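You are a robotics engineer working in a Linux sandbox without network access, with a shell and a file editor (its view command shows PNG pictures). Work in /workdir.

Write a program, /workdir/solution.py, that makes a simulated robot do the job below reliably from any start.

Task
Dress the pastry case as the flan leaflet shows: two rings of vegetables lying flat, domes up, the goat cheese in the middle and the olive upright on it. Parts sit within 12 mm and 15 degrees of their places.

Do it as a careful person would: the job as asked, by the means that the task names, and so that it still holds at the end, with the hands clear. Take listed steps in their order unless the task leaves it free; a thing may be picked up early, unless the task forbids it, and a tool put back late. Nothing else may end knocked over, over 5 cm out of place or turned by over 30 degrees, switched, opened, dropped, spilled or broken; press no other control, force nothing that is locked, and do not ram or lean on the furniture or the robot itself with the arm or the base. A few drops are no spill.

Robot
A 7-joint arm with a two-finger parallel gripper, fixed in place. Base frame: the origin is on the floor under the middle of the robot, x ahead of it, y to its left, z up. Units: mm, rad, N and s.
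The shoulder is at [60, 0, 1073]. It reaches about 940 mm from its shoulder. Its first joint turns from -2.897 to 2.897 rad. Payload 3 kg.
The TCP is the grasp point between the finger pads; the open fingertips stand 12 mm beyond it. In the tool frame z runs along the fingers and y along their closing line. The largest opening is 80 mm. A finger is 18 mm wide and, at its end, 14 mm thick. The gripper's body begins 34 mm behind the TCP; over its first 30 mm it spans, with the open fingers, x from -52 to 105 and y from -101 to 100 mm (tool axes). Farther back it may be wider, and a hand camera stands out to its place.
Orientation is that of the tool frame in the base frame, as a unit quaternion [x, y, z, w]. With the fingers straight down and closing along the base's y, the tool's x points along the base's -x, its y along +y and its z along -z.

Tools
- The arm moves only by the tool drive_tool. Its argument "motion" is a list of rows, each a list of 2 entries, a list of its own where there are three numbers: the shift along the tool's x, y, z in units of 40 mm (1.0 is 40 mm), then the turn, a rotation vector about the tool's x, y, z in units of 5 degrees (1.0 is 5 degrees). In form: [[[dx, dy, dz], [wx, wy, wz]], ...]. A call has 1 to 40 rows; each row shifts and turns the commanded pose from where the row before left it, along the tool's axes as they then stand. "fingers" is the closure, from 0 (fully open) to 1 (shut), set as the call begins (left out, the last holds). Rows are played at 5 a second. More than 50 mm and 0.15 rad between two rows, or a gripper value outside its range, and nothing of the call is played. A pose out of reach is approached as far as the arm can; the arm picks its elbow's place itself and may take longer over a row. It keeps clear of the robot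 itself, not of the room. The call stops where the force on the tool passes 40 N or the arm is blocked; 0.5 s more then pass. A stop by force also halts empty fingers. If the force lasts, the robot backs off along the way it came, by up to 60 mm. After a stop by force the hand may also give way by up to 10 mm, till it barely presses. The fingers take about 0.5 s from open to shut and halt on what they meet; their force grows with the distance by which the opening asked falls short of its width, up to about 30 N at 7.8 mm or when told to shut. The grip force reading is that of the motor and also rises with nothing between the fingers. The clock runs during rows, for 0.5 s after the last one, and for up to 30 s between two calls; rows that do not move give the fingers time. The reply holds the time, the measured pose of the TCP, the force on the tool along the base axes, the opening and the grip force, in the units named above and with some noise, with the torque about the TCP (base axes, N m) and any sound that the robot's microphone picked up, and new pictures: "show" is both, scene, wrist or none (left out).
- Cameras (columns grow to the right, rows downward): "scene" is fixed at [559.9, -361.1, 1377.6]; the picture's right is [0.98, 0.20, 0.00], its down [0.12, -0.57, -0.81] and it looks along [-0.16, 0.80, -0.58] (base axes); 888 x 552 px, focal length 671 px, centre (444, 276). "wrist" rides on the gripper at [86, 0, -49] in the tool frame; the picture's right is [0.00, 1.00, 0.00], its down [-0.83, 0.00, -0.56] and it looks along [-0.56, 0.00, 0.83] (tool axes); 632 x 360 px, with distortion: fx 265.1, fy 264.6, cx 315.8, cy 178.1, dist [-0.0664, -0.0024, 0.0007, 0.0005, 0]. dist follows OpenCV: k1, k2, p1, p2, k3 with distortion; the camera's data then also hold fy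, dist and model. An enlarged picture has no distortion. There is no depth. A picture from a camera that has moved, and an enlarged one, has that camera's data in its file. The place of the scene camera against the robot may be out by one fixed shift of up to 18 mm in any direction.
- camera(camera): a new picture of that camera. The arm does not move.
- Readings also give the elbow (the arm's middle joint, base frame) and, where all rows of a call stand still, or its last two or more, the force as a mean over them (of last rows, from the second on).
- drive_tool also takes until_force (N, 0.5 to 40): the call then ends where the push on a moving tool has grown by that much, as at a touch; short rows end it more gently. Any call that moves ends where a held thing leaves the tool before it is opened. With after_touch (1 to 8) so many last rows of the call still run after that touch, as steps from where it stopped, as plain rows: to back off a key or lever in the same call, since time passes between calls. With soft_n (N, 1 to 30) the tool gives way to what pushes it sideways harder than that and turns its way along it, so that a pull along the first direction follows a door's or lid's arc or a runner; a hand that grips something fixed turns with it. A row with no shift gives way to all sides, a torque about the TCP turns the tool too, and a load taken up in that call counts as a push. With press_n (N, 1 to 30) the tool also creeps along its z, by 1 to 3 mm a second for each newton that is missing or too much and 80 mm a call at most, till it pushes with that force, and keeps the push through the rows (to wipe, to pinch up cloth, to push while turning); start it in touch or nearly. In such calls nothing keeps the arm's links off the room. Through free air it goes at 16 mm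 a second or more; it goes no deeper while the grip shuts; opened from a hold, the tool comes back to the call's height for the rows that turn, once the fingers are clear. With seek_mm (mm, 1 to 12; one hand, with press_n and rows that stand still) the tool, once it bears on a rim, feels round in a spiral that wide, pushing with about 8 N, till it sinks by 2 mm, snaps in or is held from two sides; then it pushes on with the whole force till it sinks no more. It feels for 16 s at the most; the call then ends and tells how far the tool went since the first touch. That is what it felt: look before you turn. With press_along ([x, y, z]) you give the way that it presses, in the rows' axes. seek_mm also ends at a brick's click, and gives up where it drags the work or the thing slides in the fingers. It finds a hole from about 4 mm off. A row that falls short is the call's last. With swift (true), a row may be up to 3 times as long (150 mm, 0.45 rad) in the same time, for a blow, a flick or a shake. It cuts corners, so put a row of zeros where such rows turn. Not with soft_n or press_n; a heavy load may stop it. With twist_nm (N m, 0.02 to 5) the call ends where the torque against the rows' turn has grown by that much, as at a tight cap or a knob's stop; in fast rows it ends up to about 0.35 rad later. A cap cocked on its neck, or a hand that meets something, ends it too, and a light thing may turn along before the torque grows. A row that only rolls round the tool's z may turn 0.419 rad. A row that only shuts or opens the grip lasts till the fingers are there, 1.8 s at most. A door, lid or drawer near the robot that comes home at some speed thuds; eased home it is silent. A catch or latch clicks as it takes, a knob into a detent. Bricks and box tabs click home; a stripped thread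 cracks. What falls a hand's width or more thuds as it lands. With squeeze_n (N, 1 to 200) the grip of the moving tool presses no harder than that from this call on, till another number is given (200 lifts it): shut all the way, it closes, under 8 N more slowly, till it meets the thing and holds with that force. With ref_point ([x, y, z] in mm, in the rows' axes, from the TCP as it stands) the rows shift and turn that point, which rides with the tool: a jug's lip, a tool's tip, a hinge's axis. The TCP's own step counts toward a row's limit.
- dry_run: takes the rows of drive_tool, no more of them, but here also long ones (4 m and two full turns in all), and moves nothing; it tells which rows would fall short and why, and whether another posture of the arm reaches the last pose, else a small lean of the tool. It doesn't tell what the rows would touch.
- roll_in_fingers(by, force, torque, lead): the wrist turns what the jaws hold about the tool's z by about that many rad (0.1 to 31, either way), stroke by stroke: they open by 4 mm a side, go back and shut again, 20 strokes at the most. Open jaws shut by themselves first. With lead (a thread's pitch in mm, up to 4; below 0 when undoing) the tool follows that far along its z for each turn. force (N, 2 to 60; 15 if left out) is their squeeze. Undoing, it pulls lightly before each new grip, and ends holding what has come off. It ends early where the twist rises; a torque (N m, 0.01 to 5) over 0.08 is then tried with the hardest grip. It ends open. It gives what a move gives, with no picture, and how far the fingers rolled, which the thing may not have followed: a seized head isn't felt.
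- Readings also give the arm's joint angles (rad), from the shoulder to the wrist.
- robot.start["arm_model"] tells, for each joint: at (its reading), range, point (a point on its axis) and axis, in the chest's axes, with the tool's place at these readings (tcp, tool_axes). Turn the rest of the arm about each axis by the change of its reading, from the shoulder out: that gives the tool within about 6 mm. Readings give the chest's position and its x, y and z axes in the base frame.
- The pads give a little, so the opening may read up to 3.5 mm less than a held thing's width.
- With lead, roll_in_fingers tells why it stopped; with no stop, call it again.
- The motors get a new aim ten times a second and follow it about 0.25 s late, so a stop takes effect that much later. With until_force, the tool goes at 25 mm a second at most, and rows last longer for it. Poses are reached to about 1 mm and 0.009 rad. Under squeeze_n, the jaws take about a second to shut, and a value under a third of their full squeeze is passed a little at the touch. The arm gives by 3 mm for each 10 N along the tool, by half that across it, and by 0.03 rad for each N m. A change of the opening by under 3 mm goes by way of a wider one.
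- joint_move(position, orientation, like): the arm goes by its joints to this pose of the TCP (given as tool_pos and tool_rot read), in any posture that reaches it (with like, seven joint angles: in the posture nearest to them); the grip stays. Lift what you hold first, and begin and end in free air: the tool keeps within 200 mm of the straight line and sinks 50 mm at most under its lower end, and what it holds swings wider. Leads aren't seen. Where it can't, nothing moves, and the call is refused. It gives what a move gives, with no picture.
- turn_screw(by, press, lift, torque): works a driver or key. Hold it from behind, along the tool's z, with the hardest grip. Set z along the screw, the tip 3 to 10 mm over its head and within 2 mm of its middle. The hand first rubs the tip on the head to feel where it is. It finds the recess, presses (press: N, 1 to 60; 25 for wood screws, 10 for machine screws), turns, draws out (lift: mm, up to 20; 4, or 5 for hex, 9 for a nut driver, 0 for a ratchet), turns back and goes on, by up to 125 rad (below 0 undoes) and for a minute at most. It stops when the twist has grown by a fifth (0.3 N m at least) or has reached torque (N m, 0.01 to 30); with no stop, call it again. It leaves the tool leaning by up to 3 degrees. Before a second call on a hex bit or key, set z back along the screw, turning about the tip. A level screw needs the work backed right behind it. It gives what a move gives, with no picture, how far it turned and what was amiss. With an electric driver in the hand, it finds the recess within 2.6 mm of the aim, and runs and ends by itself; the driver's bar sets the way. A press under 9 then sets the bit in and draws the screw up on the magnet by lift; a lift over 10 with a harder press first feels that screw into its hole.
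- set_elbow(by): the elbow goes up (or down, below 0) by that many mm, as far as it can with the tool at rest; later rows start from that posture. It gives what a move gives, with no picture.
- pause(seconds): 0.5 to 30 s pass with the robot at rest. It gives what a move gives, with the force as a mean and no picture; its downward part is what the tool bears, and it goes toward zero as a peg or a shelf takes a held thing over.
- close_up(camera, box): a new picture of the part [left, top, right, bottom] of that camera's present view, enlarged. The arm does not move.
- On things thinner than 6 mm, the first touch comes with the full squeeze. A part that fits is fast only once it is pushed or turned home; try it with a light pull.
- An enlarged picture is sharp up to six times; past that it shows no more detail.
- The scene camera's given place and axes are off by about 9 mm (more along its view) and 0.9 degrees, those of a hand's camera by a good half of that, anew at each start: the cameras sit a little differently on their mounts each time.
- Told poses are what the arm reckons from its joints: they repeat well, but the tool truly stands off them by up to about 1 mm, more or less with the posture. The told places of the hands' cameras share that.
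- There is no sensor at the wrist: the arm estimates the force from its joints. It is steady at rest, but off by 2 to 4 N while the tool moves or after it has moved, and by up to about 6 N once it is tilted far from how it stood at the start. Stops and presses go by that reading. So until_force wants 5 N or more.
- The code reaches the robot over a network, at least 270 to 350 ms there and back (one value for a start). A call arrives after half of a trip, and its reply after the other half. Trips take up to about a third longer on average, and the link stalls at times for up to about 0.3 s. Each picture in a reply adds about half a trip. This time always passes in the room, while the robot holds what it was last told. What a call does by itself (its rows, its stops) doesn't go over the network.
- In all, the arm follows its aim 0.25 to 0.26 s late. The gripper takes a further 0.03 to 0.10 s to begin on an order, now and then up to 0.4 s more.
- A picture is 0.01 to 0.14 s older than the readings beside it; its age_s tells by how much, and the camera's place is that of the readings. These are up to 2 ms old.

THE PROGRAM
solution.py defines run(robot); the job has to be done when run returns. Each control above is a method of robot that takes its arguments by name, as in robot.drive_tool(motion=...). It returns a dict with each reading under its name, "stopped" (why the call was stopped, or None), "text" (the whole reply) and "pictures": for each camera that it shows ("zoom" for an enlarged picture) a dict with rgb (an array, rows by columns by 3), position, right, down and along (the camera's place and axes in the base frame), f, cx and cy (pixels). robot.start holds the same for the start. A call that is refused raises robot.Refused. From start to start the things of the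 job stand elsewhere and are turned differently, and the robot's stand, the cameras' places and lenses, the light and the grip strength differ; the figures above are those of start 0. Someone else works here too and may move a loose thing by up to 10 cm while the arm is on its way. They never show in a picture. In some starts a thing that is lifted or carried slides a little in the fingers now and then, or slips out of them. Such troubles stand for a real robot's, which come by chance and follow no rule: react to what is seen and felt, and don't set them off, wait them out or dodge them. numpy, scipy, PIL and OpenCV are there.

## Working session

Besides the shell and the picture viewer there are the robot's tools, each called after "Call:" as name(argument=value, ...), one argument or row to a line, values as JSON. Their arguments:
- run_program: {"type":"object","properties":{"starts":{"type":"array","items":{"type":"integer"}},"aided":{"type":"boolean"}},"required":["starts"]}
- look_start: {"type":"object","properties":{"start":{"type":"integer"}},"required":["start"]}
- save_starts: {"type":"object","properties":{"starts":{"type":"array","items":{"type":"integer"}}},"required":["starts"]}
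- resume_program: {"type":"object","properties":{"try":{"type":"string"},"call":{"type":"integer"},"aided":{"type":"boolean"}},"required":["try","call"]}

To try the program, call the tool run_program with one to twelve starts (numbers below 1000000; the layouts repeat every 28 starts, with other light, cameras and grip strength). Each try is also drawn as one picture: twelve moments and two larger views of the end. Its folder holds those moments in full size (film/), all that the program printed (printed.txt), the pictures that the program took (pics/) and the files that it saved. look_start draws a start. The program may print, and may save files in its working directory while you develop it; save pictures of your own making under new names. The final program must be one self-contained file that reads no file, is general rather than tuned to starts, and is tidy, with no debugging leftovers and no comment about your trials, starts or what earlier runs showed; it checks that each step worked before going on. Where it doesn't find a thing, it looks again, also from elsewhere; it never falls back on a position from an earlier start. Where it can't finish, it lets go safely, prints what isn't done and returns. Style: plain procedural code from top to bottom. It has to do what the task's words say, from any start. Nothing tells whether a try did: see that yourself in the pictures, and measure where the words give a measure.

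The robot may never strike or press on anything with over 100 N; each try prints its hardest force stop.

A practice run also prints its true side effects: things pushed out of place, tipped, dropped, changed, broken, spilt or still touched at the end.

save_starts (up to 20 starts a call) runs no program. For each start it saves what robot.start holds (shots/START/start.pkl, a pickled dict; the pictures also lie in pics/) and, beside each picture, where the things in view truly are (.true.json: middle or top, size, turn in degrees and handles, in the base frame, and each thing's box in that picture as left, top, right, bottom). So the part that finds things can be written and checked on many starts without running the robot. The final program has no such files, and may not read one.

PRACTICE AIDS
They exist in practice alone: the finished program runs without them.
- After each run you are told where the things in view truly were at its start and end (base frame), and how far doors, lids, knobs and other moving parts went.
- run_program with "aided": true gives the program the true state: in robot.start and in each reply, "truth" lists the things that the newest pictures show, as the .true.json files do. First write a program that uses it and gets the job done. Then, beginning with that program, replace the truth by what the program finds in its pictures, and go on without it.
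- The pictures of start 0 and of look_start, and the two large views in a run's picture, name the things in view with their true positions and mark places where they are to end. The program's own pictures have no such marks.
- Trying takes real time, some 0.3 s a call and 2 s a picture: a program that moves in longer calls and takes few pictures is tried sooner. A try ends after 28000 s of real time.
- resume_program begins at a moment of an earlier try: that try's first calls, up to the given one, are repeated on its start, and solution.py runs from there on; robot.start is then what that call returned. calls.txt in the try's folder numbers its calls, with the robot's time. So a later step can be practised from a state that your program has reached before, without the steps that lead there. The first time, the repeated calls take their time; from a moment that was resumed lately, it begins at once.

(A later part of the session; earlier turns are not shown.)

```bash
cd /workdir/work && cat p8_main.py
```

```text
# ---------------------------------------------------------------- getting to know the table

def rough_case(job):
    """Find the case roughly with the scene camera, or else by sweeping the hand camera round."""
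    heights = np.arange(600, 920, 20)

    def search(view):
        balance([view])
        return spot_case([view], np.zeros(3), 1100, heights)

    best = search(make_view(job["robot"].start["pictures"]["scene"]))
    tcp, frame = pose(job)
    level = max(tcp[2], SHOULDER[2] + 30)
    drive(job, [(np.append(tcp[:2], level), frame)], fingers=0.0)
    for angle in bearing(tcp) + np.array([0.0, 0.6, -0.6, 1.2, -1.2]):
        if best[0] > 0.75:
            break
        drive(job, [(heading(angle) * 480 + level * UP, hand(angle, 0.2))])
        views = [snap(job), make_view(job["robot"].camera(camera="scene")["pictures"]["scene"])]
        best = max(best, *map(search, views), key=lambda found: found[0])
    return best[1] if best[0] > 0.45 else None


def overview(job, centre, swing):
    """Four views of the table from well above everything on it."""
    out = bearing(centre) + swing
    views = []
    for along, back, yaw, pitch in ((0, -80, 0.0, 0.3), (-170, -80, 0.15, 0.25), (0, 40, 0.0, 0.0), (170, -80, -0.15, 0.25)):
        frame = hand(out + yaw, pitch)
        tcp = centre + back * heading(out) + along * heading(out - np.pi / 2) + 330 * UP
        while strain(tcp, frame) > 0.5 and length(tcp[:2]) > 300:
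            tcp -= 10 * heading(bearing(tcp))
        drive(job, [(tcp, frame)])
        views.append(snap(job))
    return views


def map_table(job, views, filling):
    """Settle the case, the board and the leaflet; tell whether all three were seen."""
    job["case"] = fit(views, part("case", filling + RIM_OVER_FILLING * UP), [25, 12, 6, 4], LEVEL)
    centre = job["case"]["centre"] - (RIM_OVER_FILLING + FILLING_OVER_BOARD) * UP
    board = find_board(views, centre, bearing(centre) - np.pi / 2, np.radians(np.arange(-45, 46)), 4.0)
    job["board"] = find_board(views, board["centre"], board["angle"], np.radians(np.arange(-1.5, 1.6, 0.25)), 1.5)
    job["leaflet"] = find_leaflet(views, job["board"])
    note("table", show(job["case"]), job["board"]["centre"], job["board"]["half"] * 2, "%.2f %.3f leaflet %.2f" % (np.degrees(job["board"]["angle"]), job["board"]["score"], job["leaflet"]["score"]))  #D
    return job["board"]["score"] > 0.012 and job["leaflet"]["score"] > 0.3


def facing(job):
    """The direction in which someone at the table faces it."""
    return job["board"]["angle"] + np.pi / 2


def survey(job, variant=0):
    """Views that cover the board and the table round it; each variant looks from other angles."""
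    board = job["board"]
    swing, slant = 0.5 * ((variant + 1) % 3 - 1), 0.3 + 0.25 * (variant % 2)
    return [look(job, board["centre"] + np.array([along, back, 0]) @ board["axes"], 260, facing(job) + yaw + swing, slant, 0.1)
            for along, back, yaw in ((-350, -100, 1.4), (-330, 110, 0.4), (-110, 170, 0.0), (110, 170, 0.0), (350, 110, -0.4),
                                     (370, -100, -1.2), (220, -170, 0.0), (0, -170, 0.0), (-220, -170, 0.0))]


def feel_board(job):
    """Touch a bare spot of the board lightly with the fingertips; by how much it is higher than it looked, or None."""
    for _ in range(4):
        spot = free_spots(job, 70)[0]
        take_stock(job, [look(job, spot, 170, bearing(spot), 0.4)], spot, (110, 110))
        if all(length((thing["centre"] - spot)[:2]) > 50 for thing in job["things"]):
            break
    else:
        return None
    set_fingers(job, 10.0)
    level, frame = spot + FINGERTIP * UP, hand(bearing(spot))
    travel(job, level + 30 * UP, frame)
    drive(job, [(level + 6 * UP, frame)], 3.0, until_force=TOUCH)
    drive(job, [(level - 7 * UP, frame)], 0.4, until_force=TOUCH)
    rise = pose(job)[0][2] - level[2] if job["reading"]["stopped"] else None
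    note("felt", spot, rise, job["reading"]["force"])  #D
    withdraw(job, 10.0)
    return rise if rise is not None and abs(rise) < 6 else None


def take_full_stock(job, views):
    board = job["board"]
    take_stock(job, views, board["centre"] + 35 * board["axes"][1], board["half"] + [110, 80])
    note("stock", *map(show, sorted(job["things"], key=lambda t: t["kind"])))  #D


def get_bearings(job):
    """Find the case, the board and the leaflet, calibrate the hand camera and list the parts."""
    for swing in (0.0, 0.3, -0.3):
        centre = rough_case(job)
        if centre is None:
            return False
        high = overview(job, centre, swing)
        job["gains"] = job["gains"] * balance(high)
        centre = spot_case(high, centre, 250, centre[2] + np.arange(-90, 60, 8))[1]
        if centre is None or not map_table(job, high, centre - 20 * UP):
            continue
        close = []
        for retry in (0.0, 0.5):
            filling = job["case"]["centre"] - RIM_OVER_FILLING * UP
            close += [look(job, filling, height, facing(job) + yaw + retry, slant, pitch) for height, yaw, slant, pitch in
                      ((300, 0.0, 0.0, 0.3), (140, -1.4, 0.5, 0.0), (170, -0.5, -0.2, 0.45), (230, 0.4, 0.65, -0.2), (140, 1.6, 0.5, 0.0))]
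            calibration = calibrate(close, filling)
            if calibration:
                break
            find_case(job)
        else:
            continue
        solution, pairs = calibration
        set_mount(job, high + close, solution)
        views = high + close + survey(job)
        take_full_stock(job, views)
        flat = [thing for thing in job["things"] if tilt(thing) < 0.01]
        pairs += match_parts(views, flat, solution[6])
        rise = feel_board(job)
        solution[6] += rise or 0.0
        set_mount(job, views, solve_mount(pairs, solution, 1.0, rise is not None)[0])
        take_full_stock(job, views)
        check_case(job)
        return True
    return False


def set_mount(job, views, solution):
    """Adopt a solution for the camera's mount and the filling's height."""
    job["mount"] = solution[:6]
    note("mount", solution[:3], solution[3:6] * 1000, solution[6:])  #D
    for view in views:
        aim_view(view, job["mount"])
    rise = solution[6] + RIM_OVER_FILLING - job["case"]["centre"][2]
    for thing in job["things"]:
        thing["centre"] = thing["centre"] + rise * UP
    map_table(job, views, np.append(job["case"]["centre"][:2], solution[6]))


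def find_case(job):
    """Look down on the case and follow it if it has moved; return the last view."""
    for height, swing in ((250, 0.0), (330, 0.5), (330, -0.8)):
        case = job["case"]
        view = look(job, case["centre"] - RIM_OVER_FILLING * UP, height, lean_and_yaw(*pose(job))[1] + swing, 0.17, 0.3)
        found = fit([view], case, [8, 5, 4], LEVEL)
        if found["score"] < 0.7:
            spot = spot_case([view], case["centre"], 320, case["centre"][2:])[1]
            moved = fit([view], case if spot is None else part("case", spot), [25, 12, 6, 4], LEVEL)
            found = moved if moved["score"] > found["score"] + 0.1 else found
        shift = found["centre"] - case["centre"]
        note("case", show(found), shift)  #D
        if found["score"] > 0.5:
            job["case"] = dict(found, centre=case["centre"] + shift * (0.3 if length(shift) < 3 else 1.0))
            if length(shift) < 10:
                break
            for thing in job["things"]:
                if length(thing["centre"] - case["centre"]) < CASE_WALL[0, 0]:
                    thing["centre"] = thing["centre"] + shift
    return view


def check_case(job, sides=0):
    """Look at the case from above, and from the sides too till every part in it has shown clearly."""
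    views = [find_case(job)]
    inside = [thing for thing in job["things"] if in_case(job, thing["centre"])]
    doubtful = [thing for thing in inside if not shows(views[0], thing)]
    yaw = lean_and_yaw(*pose(job))[1]
    for yaw in sorted(facing(job) + np.array([-1.0, 0.2, 1.4]), key=lambda side: abs(side - yaw)):
        if not doubtful and len(views) > sides:
            break
        views.append(look(job, job["case"]["centre"], 170, yaw, 0.5))
        doubtful = [thing for thing in doubtful if not shows(views[-1], thing)]
    take_stock(job, views, job["case"]["centre"], (135, 135))
    for thing in job["things"]:
        for old in inside:
            if length(thing["centre"] - old["centre"]) < 3 and max(tilt(thing), tilt(old)) < 0.01:
                thing["centre"] = 0.6 * old["centre"] + 0.4 * thing["centre"]
    note("in case", len(views), *map(show, doubtful), "|", *[show(t) for t in job["things"] if in_case(job, t["centre"]) and (t["score"] < SURE[t["kind"]] - 0.15 or tilt(t) > 0.01)], len(job["things"]))  #D


def search_round(job, spot):
    """Look about a spot from three sides for parts that have moved."""
    spot = np.append(spot[:2], ground(job, spot))
    check_case(job)
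    take_stock(job, [look(job, spot, 240, facing(job) + yaw, 0.3, 0.15) for yaw in (-1.0, 0.3, 1.6)], spot, (160, 160))
    note("searched", spot, *[show(t) for t in job["things"] if length(t["centre"] - spot) < 200], len(job["things"]))  #D


# ---------------------------------------------------------------- moving one part

def case_unmoved(job, views):
    """Whether the rim, as far as these views show it, is where it is thought to be."""
    found = fit(views, job["case"], [4], LEVEL)
    return found["score"] > 0.38 or sum(len(find_edges(view, job["case"], 4)[0]) for view in views) < 14


def holding(job, held):
    return held["span"] * 0.7 < job["reading"]["width"] < held["span"] + 5


def carry_level(job, held):
    """The height of the TCP at which the held part just clears the case and what lies in it."""
    return job["case"]["centre"][2] + 11 + abs(held["centre"][2]) + 0.5 * HEIGHT[held["kind"]] + (
        0.5 * RADIUS[held["kind"]] * max(abs(held["axis"][0]), length(pose(job)[1][:2, 2])))


def measure_held(job, view, held):
    """How the part sits between the pads, in the tool's frame, as the hand camera shows it."""
    tcp, frame = view["tool"]
    # The olive is too round to show how it is turned.
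    swivel = frame[:, 1] * (held["kind"] != "olive")
    freedom = np.array([[*2 * frame[:, 0], 0, 0, 0], [*2.5 * frame[:, 2], 0, 0, 0], [0, 0, 0, *0.12 * swivel]])
    expected = dict(held, centre=tcp + frame @ held["centre"], axis=frame @ held["axis"])
    sight = unit(expected["centre"] - view["place"])
    agreement = fit([view], expected, [3, 2, 2], np.array([[*2.2 * sight, 0, 0, 0]]))["score"]
    starts = [dict(expected, axis=turn(angle * swivel) @ expected["axis"]) for angle in (0.0, -0.35, 0.35)]
    found = max((fit([view], start, [8, 5, 4, 3, 2, 2], freedom) for start in starts), key=lambda f: f["score"])
    # One picture tells little about the distance along the line of sight.
    centre = found["centre"] - 0.7 * sight * (sight @ (found["centre"] - expected["centre"]))
    seen = dict(found, centre=(centre - tcp) @ frame, axis=found["axis"] @ frame)
    note("held %.2f -> %.2f" % (agreement, found["score"]), held["centre"], seen["centre"] - held["centre"], "turn %.0f" % np.degrees(np.cross(held["axis"], seen["axis"])[1]))  #D
    return seen if found["score"] > max(1.5 * agreement, 0.35) else held


def approach(job, thing):
    """Look at the part from two sides and hover over it; the part as now seen and the grip for it, or None."""
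    kind, spot = thing["kind"], thing["centre"]
    grip = plan_grip(job, thing)
    yaw = lean_and_yaw(*grip["pose"])[1] if grip else facing(job)
    side = yaw - np.sign(yaw - bearing(spot) - np.pi / 4) * 1.2
    views = [look(job, spot, 150, side, 0.45, 0.1)]
    if kind in ("cheese", "olive") or not shows(views[0], thing):
        views.append(look(job, spot, 150, side + 0.6, 0.1, 0.1))
    hover, mind_case = None, length(spot - job["case"]["centre"]) < 300
    for _ in range(5):
        if mind_case and not case_unmoved(job, views[-1:]):
            check_case(job)
            hover, mind_case = None, False
        if hover and fit(views[-1:], thing, [4, 2.5, 2], LEVEL)["score"] < 0.3:
            job["failed"].append((*grip["pose"], 3.0))
            views = views[-1:]
        take_stock(job, views, spot, (75, 75))
        thing = nearest(job, kind, spot, 25)
        if thing is None:
            if sum(other["kind"] == kind for other in job["things"]) < COUNT[kind]:
                search_round(job, spot)
            return None
        grip = plan_grip(job, thing, grip and grip["pose"])
        if grip is None:
            return None
        tcp, frame = grip["pose"]
        if hover and length(tcp + 55 * UP - hover[0]) < 12 and np.sum(frame * hover[1]) > 2.9:
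            return thing, grip
        hover = (tcp + 55 * UP, frame)
        if not travel(job, *hover):
            job["failed"].append((tcp, frame, 10.0))
        views.append(snap(job))
    return None


def pick_up(job, thing, grip):
    """Grip the part and lift it; how it sits in the hand, or None if it is not there."""
    tcp, frame = grip["pose"]
    set_fingers(job, grip["width"])
    arrived = (drive(job, [(tcp - 16 * frame[:, 2] + 14 * UP, frame)], 20.0)
               and drive(job, [(tcp - 16 * frame[:, 2], frame), (tcp, frame)], 5.0, until_force=TOUCH))
    now, axes = pose(job)
    held = dict(thing, centre=(thing["centre"] - now) @ axes * [1, 0, 1], axis=thing["axis"] @ axes, span=grip["span"])
    held["axis"] = unit(held["axis"] * ([0, 1, 0] if abs(held["axis"][1]) > 0.7 else [1, 0, 1]))
    if arrived:
        set_fingers(job, 0.0, squeeze_n=SQUEEZE)
        note("shut", job["reading"]["width"], job["reading"]["grip_force"], job["reading"]["force"])  #D
    if not (arrived and holding(job, held)):
        job["failed"].append((tcp, frame, 4.0 if arrived else 8.0))
        withdraw(job, grip["width"])
        return None
    job["things"] = without(job["things"], thing)
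    drive(job, [(np.append(now[:2], max(carry_level(job, held), now[2] + 25)), axes)], 14.0)
    return measure_held(job, snap(job), held) if holding(job, held) else None


def withdraw(job, width):
    """Open the fingers this far, lift them clear and open them fully."""
    set_fingers(job, width)
    tcp, frame = pose(job)
    drive(job, [(tcp + 12 * UP, frame), (tcp + 42 * UP, frame)], 10.0)
    set_fingers(job, 80.0)


def set_down(job, held, choose):
    """Carry the held part to where choose plans it and let go; tell whether it got there in the hand."""
    plan = choose(job, held)
    for _ in range(4):
        if plan is None:
            break
        tcp, frame = plan["pose"]
        level = max(carry_level(job, held), tcp[2] + 12)
        arrived = travel(job, np.append(tcp[:2], level), frame, level)
        if not holding(job, held):
            return False
        view = snap(job)
        seen = measure_held(job, view, held)
        if not case_unmoved(job, [view]):
            check_case(job)
        elif seen is held and arrived:
            break
        held, plan = seen, choose(job, seen)
    if not holding(job, held):
        return False
    if plan is None:
        tcp, frame = pose(job)
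        plan = {"pose": (np.append(tcp[:2], ground(job, tcp) + 20), frame), "width": held["span"] + 4, "foot": None}
    drive(job, [plan["pose"]], 5.0, until_force=TOUCH)
    note("down", pose(job)[0] - plan["pose"][0], job["reading"]["force"], job["reading"]["width"])  #D
    if not holding(job, held):
        return False
    if pose(job)[0][2] > plan["pose"][0][2] + 7 and choose is not plan_parking:
        return set_down(job, held, plan_parking)
    if plan["foot"] is not None:
        job["things"].append(flat_at(held["kind"], plan["foot"], plan["foot"][2]))
    withdraw(job, plan["width"])
    return True


def roll_over(job, held):
    """Roll an overturned dome over the board like a wheel between the pads, till it tips on to its cut face."""
    kind, spot = held["kind"], free_spots(job, 110)[0]
    frame, level = hand(bearing(spot)), carry_level(job, held)
    stroke = -np.copysign(3.6 * RADIUS[kind], held["axis"][0]) * frame[:, 0]
    hub = held["centre"] - held["axis"] * (HEIGHT[kind] / 2 - 2)
    start = spot - stroke / 2 + (RADIUS[kind] - 2.5) * UP - frame @ hub
    end = spot + stroke / 2 + (FINGERTIP + 2) * UP
    start[2] = max(start[2], end[2])
    if travel(job, np.append(start[:2], level), frame, level) and drive(job, [(start + 7 * UP, frame)], 5.0, until_force=TOUCH):
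        drive(job, [(start, frame), (end, frame)], 2.5)
        note("rolled", job["reading"]["force"], job["reading"]["width"], snap(job) and 0)  #D
    withdraw(job, held["span"] + 10)


def move_part(job, thing, choose):
    """One attempt at taking the part and setting it down where choose plans it."""
    chosen = approach(job, thing)
    if chosen is None:
        job["failed"].append((thing["centre"], np.eye(3), 0.0))
        return
    held = pick_up(job, *chosen)
    if held and held["kind"] in DOMES and held["axis"][2] > -0.3:
        roll_over(job, held)
    elif held and set_down(job, held, choose):
        check_case(job)
        return
    spot, frame = pose(job)
    note("LOST OR MISSED", spot, job["reading"]["width"])  #D
    travel(job, spot + 30 * UP, frame)
    set_fingers(job, 80.0)
    search_round(job, spot)


def nudge(job, thing):
    """Push the part gently with the shut fingers to where it can be gripped, and look where it has gone."""
    push = plan_push(job, thing)
    if push is None:
        return
    start, end, frame = push
    set_fingers(job, 0.0)
    if travel(job, start + 25 * UP, frame) and drive(job, [(start, frame)], 2.0, until_force=TOUCH):
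        drive(job, [(end, frame)], 1.2, until_force=TOUCH)
    tcp = pose(job)[0]
    drive(job, [(tcp + 4 * unit(start - end), frame), (tcp + 40 * UP, frame)], 10.0)
    set_fingers(job, 80.0)
    search_round(job, thing["centre"])


def dig_out(job, kind, spot):
    """Make room for the fingers round a part that is hemmed in, and park it."""
    for _ in range(5):
        thing = nearest(job, kind, spot, 50)
        if thing is None:
            return
        if plan_grip(job, thing):
            move_part(job, thing, plan_parking)
            return
        beside = [other for other in neighbours(job, thing) if plan_grip(job, other)]
        note("dig", show(thing), *map(show, beside))  #D
        if beside:
            move_part(job, min(beside, key=lambda other: length(other["centre"] - thing["centre"])), plan_parking)
        else:
            nudge(job, thing)


# ---------------------------------------------------------------- the recipe

def places(job):
    """Every place in the leaflet's order: the kind, the spot under it, and the spot to aim for."""
    filling = job["case"]["centre"] - RIM_OVER_FILLING * UP
    result = []
    for kind, radius, angles in RECIPE:
        foot = filling + (HEIGHT["cheese"] * UP if kind == "olive" else 0.0)
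        for way in heading(job["board"]["angle"] + np.radians(angles)):
            result.append((kind, foot + radius * way, foot + (radius + FINGER_ROOM.get(kind, 0.0)) * way))
    return result


def occupant(job, kind, foot):
    """The part that sits properly at this place, if there is one."""
    thing = nearest(job, kind, foot + HEIGHT[kind] / 2 * UP, 9.5)
    return thing if thing and tilt(thing) < 0.17 else None


def fill_place(job, index, tries):
    """One attempt at bringing a part to the place with this number, or at clearing the way for that."""
    kind, _, aim = places(job)[index]
    loose = without(job["things"], *[occupant(job, *place[:2]) for place in places(job)])
    spare = [thing for thing in loose if thing["kind"] == kind]
    in_way = [thing for thing in without(loose, *spare) if length(thing["centre"] - aim) < 46]
    if not (spare or in_way) or tries % 4 == 3:
        set_fingers(job, 80.0)
        check_case(job)
        take_full_stock(job, survey(job, tries + 1))
        return

    def bother(thing):
        distance = length(thing["centre"] - aim)
        return distance * (distance > 60) + 150 * sum(length(thing["centre"] - place) < 30 for place, _, _ in job["failed"])

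    def choose(job, held):
        plan = plan_release(job, held, places(job)[index][2], 0.0 if kind == "olive" else 6.0, 9)
        square = abs(held["axis"][0]) < 0.12
        if plan and not crosswise(held) and plan["lift"] < 4 and plan["gap"] > (-1.5 if square else 2.0) and (
                kind != "olive" or abs(held["axis"][0]) < 0.4):
            return plan
        return plan_parking(job, held)

    thing = min(in_way or spare, key=bother)
    if tries and plan_grip(job, thing) is None:
        dig_out(job, thing["kind"], thing["centre"])
    else:
        move_part(job, thing, plan_parking if in_way else choose)


def dress(job):
    """Fill the places in order till a close look finds them all filled; return the numbers of those that are not."""
    tries = np.zeros(sum(COUNT.values()), int)
    checked = False
    while True:
        empty = [i for i, (kind, foot, _) in enumerate(places(job)) if occupant(job, kind, foot) is None]
        todo = [i for i in empty if tries[i] < 12]
        if todo:
            note("=== place", todo[0], places(job)[todo[0]][0], "try", tries[todo[0]], "clock", job["reading"]["clock"], job=job)  #D
            fill_place(job, todo[0], tries[todo[0]])
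            tries[todo[0]] += 1
        elif checked:
            return empty
        else:
            check_case(job, 3)
            note("final", *["%s %.1f" % (show(occupant(job, k, f)), length((occupant(job, k, f)["centre"] - f)[:2])) for k, f, _ in places(job) if occupant(job, k, f)])  #D
        checked = not todo


def run(robot):
    job = {"robot": robot, "reading": robot.start, "mount": np.zeros(6), "gains": np.ones(3), "things": [], "failed": []}
    if not get_bearings(job):
        print("Not done: the case, the board or the leaflet could not be made out; nothing was touched.")
        return
    empty = dress(job)
    centre = job["case"]["centre"]
    travel(job, centre - 180 * heading(facing(job)) + 260 * UP, hand(facing(job)))
    if empty:
        print("Not done: no part sits properly at the place of:", ", ".join(places(job)[i][0] for i in empty))
    else:
        print("The flan is dressed.")
```

```bash
cd /workdir/work && cat p3_cal.py p4_room.py p5_parts.py
```

```text
# ---------------------------------------------------------------- the hand camera's mount

def plane(centre, angle, half, step):
    """A level grid of points round the centre; its columns run along the heading."""
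    u, v = np.meshgrid(np.arange(-half[0], half[0] + step / 2, step), np.arange(-half[1], half[1] + step / 2, step))
    return centre + u[..., None] * heading(angle) + v[..., None] * heading(angle + np.pi / 2)


def speckle(view, grid, keep):
    """The fine dark pattern that the camera sees on a grid with 0.5 mm steps; in blue, which glare spares longest."""
    rgb, seen = sample(view, grid)
    grey = np.log(rgb[..., 2] + 10)
    fine = cv2.GaussianBlur(grey, (0, 0), 4.0) - cv2.GaussianBlur(grey, (0, 0), 1.3)
    return np.clip(fine, 0, 0.04) * ndimage.binary_erosion(seen, iterations=8) * keep


def sighting(view, spot):
    """A camera's told place and axes, and its line of sight to the spot in its own axes."""
    return np.vstack([*view["told"], view["axes"] @ (spot - view["place"])])


def match_patches(views, centre, reach):
    """Pairs of sightings of the same patch of the filling, each with its height over the filling."""
    grid = plane(centre, 0.0, (150, 150), 0.5)
    maps = [speckle(view, grid, length(grid - centre) < 105).astype(np.float32) for view in views]
    size, span = (70 if reach > 10 else 44), int(reach * 2)
    pairs = []
    for i, j in zip(*np.triu_indices(len(views), 1)):
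        for row, col in zip(*combinations((190, 300, 410), (190, 300, 410))):
            patch = maps[i][row - size:row + size + 1, col - size:col + size + 1]
            area = maps[j][row - size - span:row + size + span + 1, col - size - span:col + size + span + 1]
            if patch.std() < 1e-4 or area.std() < 1e-4:
                continue
            score = cv2.matchTemplate(area, patch, cv2.TM_CCOEFF_NORMED)
            y, x = np.unravel_index(score.argmax(), score.shape)
            if score[y, x] < (0.25 if reach > 10 else 0.45) or not (0 < x < 2 * span and 0 < y < 2 * span):
                continue
            shift = [k - span + (c - a) / (2 * (2 * b - a - c) + 1e-9)
                     for k, (a, b, c) in ((x, score[y, x - 1:x + 2]), (y, score[y - 1:y + 2, x]))]
            pairs.append((sighting(views[i], grid[row, col]),
                          sighting(views[j], grid[row, col] + 0.5 * np.append(shift, 0)), 0.0))
    return pairs


def match_parts(views, things, filling):
    """Pairs of sightings of the same flat-lying part, each with its height over the filling."""
    pairs = []
    for thing in things:
        fits = [(view, fit([view], thing, [5, 3, 2], LEVEL)) for view in views if in_sight(view, thing)]
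        seen = [sighting(view, found["centre"]) for view, found in fits if found["score"] > 0.5]
        pairs += [(a, b, thing["centre"][2] - filling) for skip in (1, 3) for a, b in zip(seen, seen[skip:])]
    return pairs


def solve_mount(pairs, guess, scale, felt=False):
    """The mount's error and the filling's height (kept, if it was felt) that make paired sightings meet; how many do."""
    first, second, heights = map(np.array, zip(*pairs))

    def landing(x, seen):
        start = seen[:, 0] + x[:3] @ seen[:, 1:4]
        way = np.einsum("ni,nij->nj", seen[:, 4] @ turn(x[3:6]).T, seen[:, 1:4])
        return (start + way * ((x[6] + heights - start[:, 2]) / way[:, 2])[:, None])[:, :2]

    def misfit(x):
        return np.append(landing(x, first) - landing(x, second), x[:6] / ([10.0] * 3 + [0.01] * 3))

    free = np.append(np.full(6, np.inf), 0.2 if felt else np.inf)
    for softness in (4 * scale, scale):
        guess = optimize.least_squares(misfit, guess, bounds=(guess - free, guess + free), loss="cauchy",
                                       f_scale=softness, x_scale=[1, 1, 1, 0.003, 0.003, 0.003, 1]).x
    return guess, np.sum(length(landing(guess, first) - landing(guess, second)) < 2.0)


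def calibrate(views, centre):
    """The mount's error with the filling's height, and the sightings that show it; None where they disagree."""
    guess = np.append(np.zeros(6), centre[2])
    for reach in (32, 12, 5, 4):
        for view in views:
            aim_view(view, guess[:6])
        pairs = match_patches(views, np.append(centre[:2], guess[6]), reach)
        if len(pairs) < 12:
            return None
        guess, meeting = solve_mount(pairs, guess, max(reach / 8, 1.0))
    return (guess, pairs) if meeting >= 24 else None


# ---------------------------------------------------------------- the case, the board and the leaflet

def mosaic(views, grid, kind):
    """The likeness to a kind on a grid, as a mean over the views that see each point."""
    total, count = np.zeros(grid.shape[:2]), np.zeros(grid.shape[:2])
    for view in views:
        rgb, seen = sample(view, grid)
        total += likeness(kind, rgb) * seen
        count += seen
    return (total / np.maximum(count, 1)).astype(np.float32)


def spot_case(views, around, half, heights):
    """The yellow disc of the case's size that stands out best, and how well it does."""
    radius = np.hypot(*np.mgrid[-160:161:5, -160:161:5])
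    inner, outer = (radius > 100) & (radius < 130), (radius > 138) & (radius < 160)
    core = radius <= 100
    kernel = 0.8 * inner / inner.sum() + 0.2 * core / core.sum() - outer / outer.sum()
    best = (0.0, None)
    for height in heights:
        grid = plane(np.append(around[:2], height), 0.0, (half, half), 5.0)
        score = cv2.filter2D(mosaic(views, grid, "case"), -1, kernel, borderType=cv2.BORDER_CONSTANT)
        if score.max() > best[0]:
            best = (score.max(), grid[np.unravel_index(score.argmax(), score.shape)])
    return best


def spun(image, angle):
    """A map as it looks in axes turned by the angle about its middle."""
    rows, columns = image.shape
    matrix = cv2.getRotationMatrix2D(((columns - 1) / 2, (rows - 1) / 2), np.degrees(angle), 1.0)
    return cv2.warpAffine(image, matrix, (columns, rows))


def edge_pair(profile, step, apart):
    """A rising edge before the middle and a falling one after it, so far apart: strength and both places."""
    at = (np.arange(len(profile)) - (len(profile) - 1) / 2) * step
    gap = at[None] - at[:, None]
    score = (profile[:, None] - profile[None]) * ((abs(gap - apart) < 4 + 0.025 * apart) & (at[:, None] < 0) & (at[None] > 0))
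    i, j = np.unravel_index(score.argmax(), score.shape)
    return score[i, j], at[i], at[j]


def find_board(views, centre, angle, swings, step):
    """The board as a rectangle of paler wood round the centre; its angle is that of its long sides."""
    grid = plane(centre, angle, (640, 400), step)
    slopes, count = np.zeros((2,) + grid.shape[:2], np.float32), np.zeros(grid.shape[:2])
    for view in views:
        rgb, seen = sample(view, grid)
        wood = ndimage.binary_erosion(seen & (likeness("wood", rgb) > 0.5), iterations=int(5 / step + 0.5))
        pale = cv2.GaussianBlur(np.log(rgb[..., 2] + 6), (0, 0), 1.0)
        slopes += np.clip(np.array(np.gradient(pale)) / step, -0.02, 0.02) * wood
        count += wood
    slopes = (slopes / np.maximum(count, 1)).astype(np.float32)
    trials = [(*edge_pair(spun(slopes[0] * np.cos(s) - slopes[1] * np.sin(s), s).sum(axis=1), step, BOARD_SIZE[1]), s)
              for s in swings]
    strength, front, back, swing = max(trials)
    band = slice(int((400 + front + 10) / step), int((400 + back - 10) / step))
    lengthwise = spun(slopes[1] * np.cos(swing) + slopes[0] * np.sin(swing), swing)[band].sum(axis=0)
    _, left, right = edge_pair(lengthwise, step, BOARD_SIZE[0])
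    angle += swing
    axes = np.array([heading(angle), heading(angle + np.pi / 2), UP])
    return {"centre": centre + np.array([left + right, front + back, 0]) / 2 @ axes, "angle": angle, "axes": axes,
            "half": np.array([right - left, back - front]) / 2, "score": strength * step / (right - left)}


def find_leaflet(views, board):
    """The middle of the leaflet's foot and its direction: a long edge from wood to paper behind the board."""
    centre = board["centre"] + (board["half"][1] + 170) * board["axes"][1] - BOARD_THICKNESS * UP
    maps = [mosaic(views, plane(centre, board["angle"], (520, 220), 4.0), kind) for kind in ("wood", "paper")]
    strip = np.repeat([1.0, 0.0], 5)[:, None] * np.ones(int(LEAFLET_WIDTH / 4))
    best = {"score": -1.0}
    for swing in np.radians(np.arange(-35, 36)):
        wood, paper = (cv2.filter2D(spun(image, swing), -1, kernel / strip.sum(), borderType=cv2.BORDER_CONSTANT)
                       for image, kernel in zip(maps, (strip, 1 - strip)))
        score = wood * paper
        if score.max() > best["score"]:
            grid = plane(centre, board["angle"] + swing, (520, 220), 4.0)
            best = {"score": score.max(), "foot": grid[np.unravel_index(score.argmax(), score.shape)],
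                    "angle": board["angle"] + swing}
    return best


def in_case(job, points):
    return length((points - job["case"]["centre"])[..., :2]) < CASE_WALL[-1, 0]


def ground(job, points, slack=0.0):
    """The height of the table, the board or the filling under each point; slack widens the board."""
    board = job["board"]
    on_board = np.all(abs((points - board["centre"]) @ board["axes"][:2].T) < board["half"] + slack, axis=-1)
    return np.where(in_case(job, points), job["case"]["centre"][2] - RIM_OVER_FILLING,
                    board["centre"][2] - BOARD_THICKNESS * ~on_board)


# ---------------------------------------------------------------- finding the parts

# The share of its outline that a well-seen part shows.
SURE = {"tomato": 0.78, "courgette": 0.74, "aubergine": 0.7, "onion": 0.72, "mushroom": 0.76, "cheese": 0.88,
        "olive": 0.72}


def tilt(thing):
    """The angle by which a part is off lying flat or standing upright."""
    return np.arccos(np.clip(thing["axis"][2] if thing["kind"] in DOMES else abs(thing["axis"][2]), -1, 1))


def flat_at(kind, spot, height):
    return part(kind, np.append(spot[:2], height + HEIGHT[kind] / 2))


def supports(job, kind, spot, doubt=10.0):
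    """The heights of the level surfaces on which a part within doubt of this spot may stand."""
    heights = set(ground(job, spot + doubt * heading(np.arange(8) * np.pi / 4)).tolist())
    heights.update(thing["centre"][2] + HEIGHT[thing["kind"]] / 2 for thing in job["things"]
                   if thing["kind"] in FACE_RADIUS and tilt(thing) < 0.1 and length((thing["centre"] - spot)[:2]) < 25
                   and ((kind, thing["kind"]) == ("olive", "cheese") or spot[2] > thing["centre"][2] + 10))
    return sorted(heights)


def resting_poses(job, kind, spot):
    """The usual poses of a part near this spot: flat, or leaning on an edge of the board."""
    board = job["board"]
    poses = [flat_at(kind, spot, height) for height in supports(job, kind, spot)]
    offset = (spot - board["centre"]) @ board["axes"][:2].T
    for i in np.flatnonzero(abs(abs(offset) - board["half"] - 10) < 25):
        outward = board["axes"][i] * np.sign(offset[i])
        poses.append(part(kind, np.append(spot[:2], board["centre"][2] + HEIGHT[kind] / 2 - 4), unit(UP + outward / 2)))
    return poses


def fallen_poses(job, rough):
    """The poses of a part about where this rough fit is that has rolled over or lies propped on something."""
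    kind, spot = rough["kind"], rough["centre"]
    heights = supports(job, kind, spot)
    ways = heading(job["board"]["angle"] + np.arange(6) * np.pi / 3)
    if kind in DOMES:
        lever = HEIGHT[kind] / 2 - 2
        poses = [dict(flat_at(kind, spot, height), axis=-UP) for height in heights]
        poses += [part(kind, spot + lever * (axis - rough["axis"]), axis) for angle in (0.75, 1.4, 2.1)
                  for axis in UP * np.cos(angle) + ways * np.sin(angle)]
    else:
        poses = [part(kind, np.append(spot[:2], height + RADIUS[kind]), way)
                 for height in heights for way in heading(job["board"]["angle"] + np.arange(6) * np.pi / 6)]
    if kind != "olive":
        poses += [part(kind, np.append(spot[:2], heights[-1] + 19), unit(UP + 0.8 * way)) for way in ways]
    if in_case(job, spot):
        poses.append(flat_at(kind, spot, heights[0] + 17))
    return poses


def propped(job, thing, slack=2.5):
    """Whether the part touches anything that could keep it from lying flat."""
    points = surface(thing)
    gaps = [solid_distance(points, job["case"]["centre"], UP, CASE_WALL)]
    gaps += [thing_distance(points, other) for other in neighbours(job, thing)]
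    return np.min(gaps) < slack or np.ptp([ground(job, points, edge) for edge in (-2.0, 2.0)]) > 0


def merit(job, thing):
    """A fit's score, less a fine where the part would hang in the air or stick in another one."""
    points = surface(thing)
    hangs = np.min(points[:, 2] - ground(job, points, 2.0)) > 3.5 and not propped(job, thing, 4.0)
    sticks = any(np.min(thing_distance(points, other)) < -4.5 for other in neighbours(job, thing))
    return thing["score"] - 0.15 * (hangs or sticks)


def best_fit(job, views, poses, reach):
    """The best of the fits that start from these poses."""
    rough = sorted((fit(views, start, [reach, (reach + 6) / 2, 6, 4, 3], LEVEL) for start in poses),
                   key=lambda found: -merit(job, found))
    if rough[0]["score"] < 0.1:
        return rough[0]
    return max((fit(views, start, [6, 4, 3, 2.5, 2, 2], FREE) for start in rough[:2 + len(poses) // 6]), key=lambda found: merit(job, found))


def settle(job, views, thing):
    """Set a fitted part exactly flat on its surface where the pictures allow it, and never below that surface."""
    kind, spot = thing["kind"], thing["centre"]
    flats = [flat_at(kind, spot, height) for height in supports(job, kind, spot, 4.5)]
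    flat = max((fit(views, start, [4, 2.5, 2, 2], LEVEL) for start in flats), key=lambda found: found["score"])
    allowance = 0.15 * ramp(tilt(thing), 0.3, 0.15) if propped(job, thing) else 0.35 * ramp(tilt(thing), 0.5, 0.3)
    if flat["score"] > thing["score"] - 0.02 - allowance * ramp(abs(flat["centre"][2] - spot[2]), 9, 5):
        return flat
    points = surface(thing)
    return dict(thing, centre=spot + max(np.max(ground(job, points, -2.0) - points[:, 2]), 0) * UP)


def locate(job, views, kind, spot, known=()):
    """The best fit of a part of this kind near the spot."""
    found = best_fit(job, views, resting_poses(job, kind, spot) + list(known), 8 if known else 18)
    if found["score"] > 0.25 and (merit(job, found) < max(SURE[kind], found["score"]) or kind == "olive"):
        fallen = best_fit(job, views, fallen_poses(job, found), 8)
        if merit(job, fallen) > merit(job, found) + 0.02:
            found = fallen
    return settle(job, views, found) if found["score"] > 0.25 else found


def shows(view, thing):
    """Whether this view shows the part clearly about where it is thought to be; glare can blot it out."""
    return fit([view], thing, [4, 2.5, 2], LEVEL)["score"] > SURE[thing["kind"]] - 0.22


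def follow(job, views, thing):
    """The best fit of a known part about where it was."""
    views = [view for view in views if shows(view, thing)] or views
    if tilt(thing) < 0.01:
        found = fit(views, thing, [4, 3, 2], LEVEL)
        if found["score"] > SURE[thing["kind"]]:
            return found
    return locate(job, views, thing["kind"], thing["centre"], [thing])


def candidates(job, views, kind, centre, half):
    """Spots where the colours suggest a part of this kind, the likeliest first."""
    grid = plane(centre, job["board"]["angle"], half, 2.0)
    grid[..., 2] = ground(job, grid) + 10
    total, count = np.zeros(grid.shape[:2], np.float32), np.zeros(grid.shape[:2], np.float32)
    for view in views:
        rgb, seen = sample(view, grid)
        signal = (shades(rgb) @ CONTRAST[kind]).astype(np.float32)
        signal[~seen] = signal.max()
        standing_out = cv2.morphologyEx(signal, cv2.MORPH_TOPHAT, np.ones((int(RADIUS[kind]) + 14,) * 2))
        total += ramp(standing_out, 0.15, 0.4) * likeness(kind, rgb) * seen
        count += seen
    colour = total / np.maximum(count, 1)
    response = cv2.GaussianBlur(colour, (0, 0), RADIUS[kind] / 3) - cv2.GaussianBlur(colour, (0, 0), RADIUS[kind])
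    peaks = (response == ndimage.maximum_filter(response, 11)) & (response > 0.03)
    return grid[peaks][np.argsort(-response[peaks])][:4 * COUNT[kind] + 6]


def take_stock(job, views, centre, half):
    """Replace what is known of the parts in a region by what these views show."""
    def inside(thing):
        return np.all(abs((thing["centre"] - centre) @ job["board"]["axes"][:2].T) < half)

    shown = [thing for thing in job["things"] if inside(thing) and any(in_sight(view, thing) for view in views)]
    kept = without(job["things"], *shown)
    found = [follow(job, views, thing) for thing in shown]
    sure = kept + [thing for thing in found if thing["score"] > SURE[thing["kind"]] - 0.1]
    # A part that is seen just where it was needs less proof than a new one.
    ranked = [(thing["score"] + 0.2 * (length(thing["centre"] - old["centre"]) < 6), thing) for thing, old in zip(found, shown)]
    for kind in COUNT:
        if sum(thing["kind"] == kind for thing in sure if any(thing is other for other in found)) >= COUNT[kind]:
            continue
        # A part that is not accounted for may lie on top of others.
        apart = 5 if sum(thing["kind"] == kind for thing in sure) >= COUNT[kind] else -8
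        for spot in candidates(job, views, kind, centre, np.add(half, 20)):
            if not any(length((thing["centre"] - spot)[:2]) < RADIUS[thing["kind"]] + apart
                       and (thing["kind"], kind) != ("cheese", "olive") for thing in sure):
                thing = locate(job, views, kind, spot)
                ranked.append((thing["score"], thing))
                if thing["score"] > SURE[kind] + 0.05:
                    sure.append(thing)
    for proof, thing in sorted(ranked, key=lambda entry: -entry[0]):
        missing = sum(other["kind"] == thing["kind"] for other in kept) < COUNT[thing["kind"]]
        if proof > SURE[thing["kind"]] - 0.2 * missing and not any(overlap(thing, other) for other in kept):
            kept.append(thing)
    job["things"] = kept


def without(things, *others):
    return [thing for thing in things if not any(thing is other for other in others)]


def nearest(job, kind, spot, within):
    """The known part of this kind that is nearest to the spot, if there is one within that distance."""
    near = [thing for thing in job["things"] if thing["kind"] == kind and length(thing["centre"] - spot) < within]
    return min(near, key=lambda thing: length(thing["centre"] - spot), default=None)
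```

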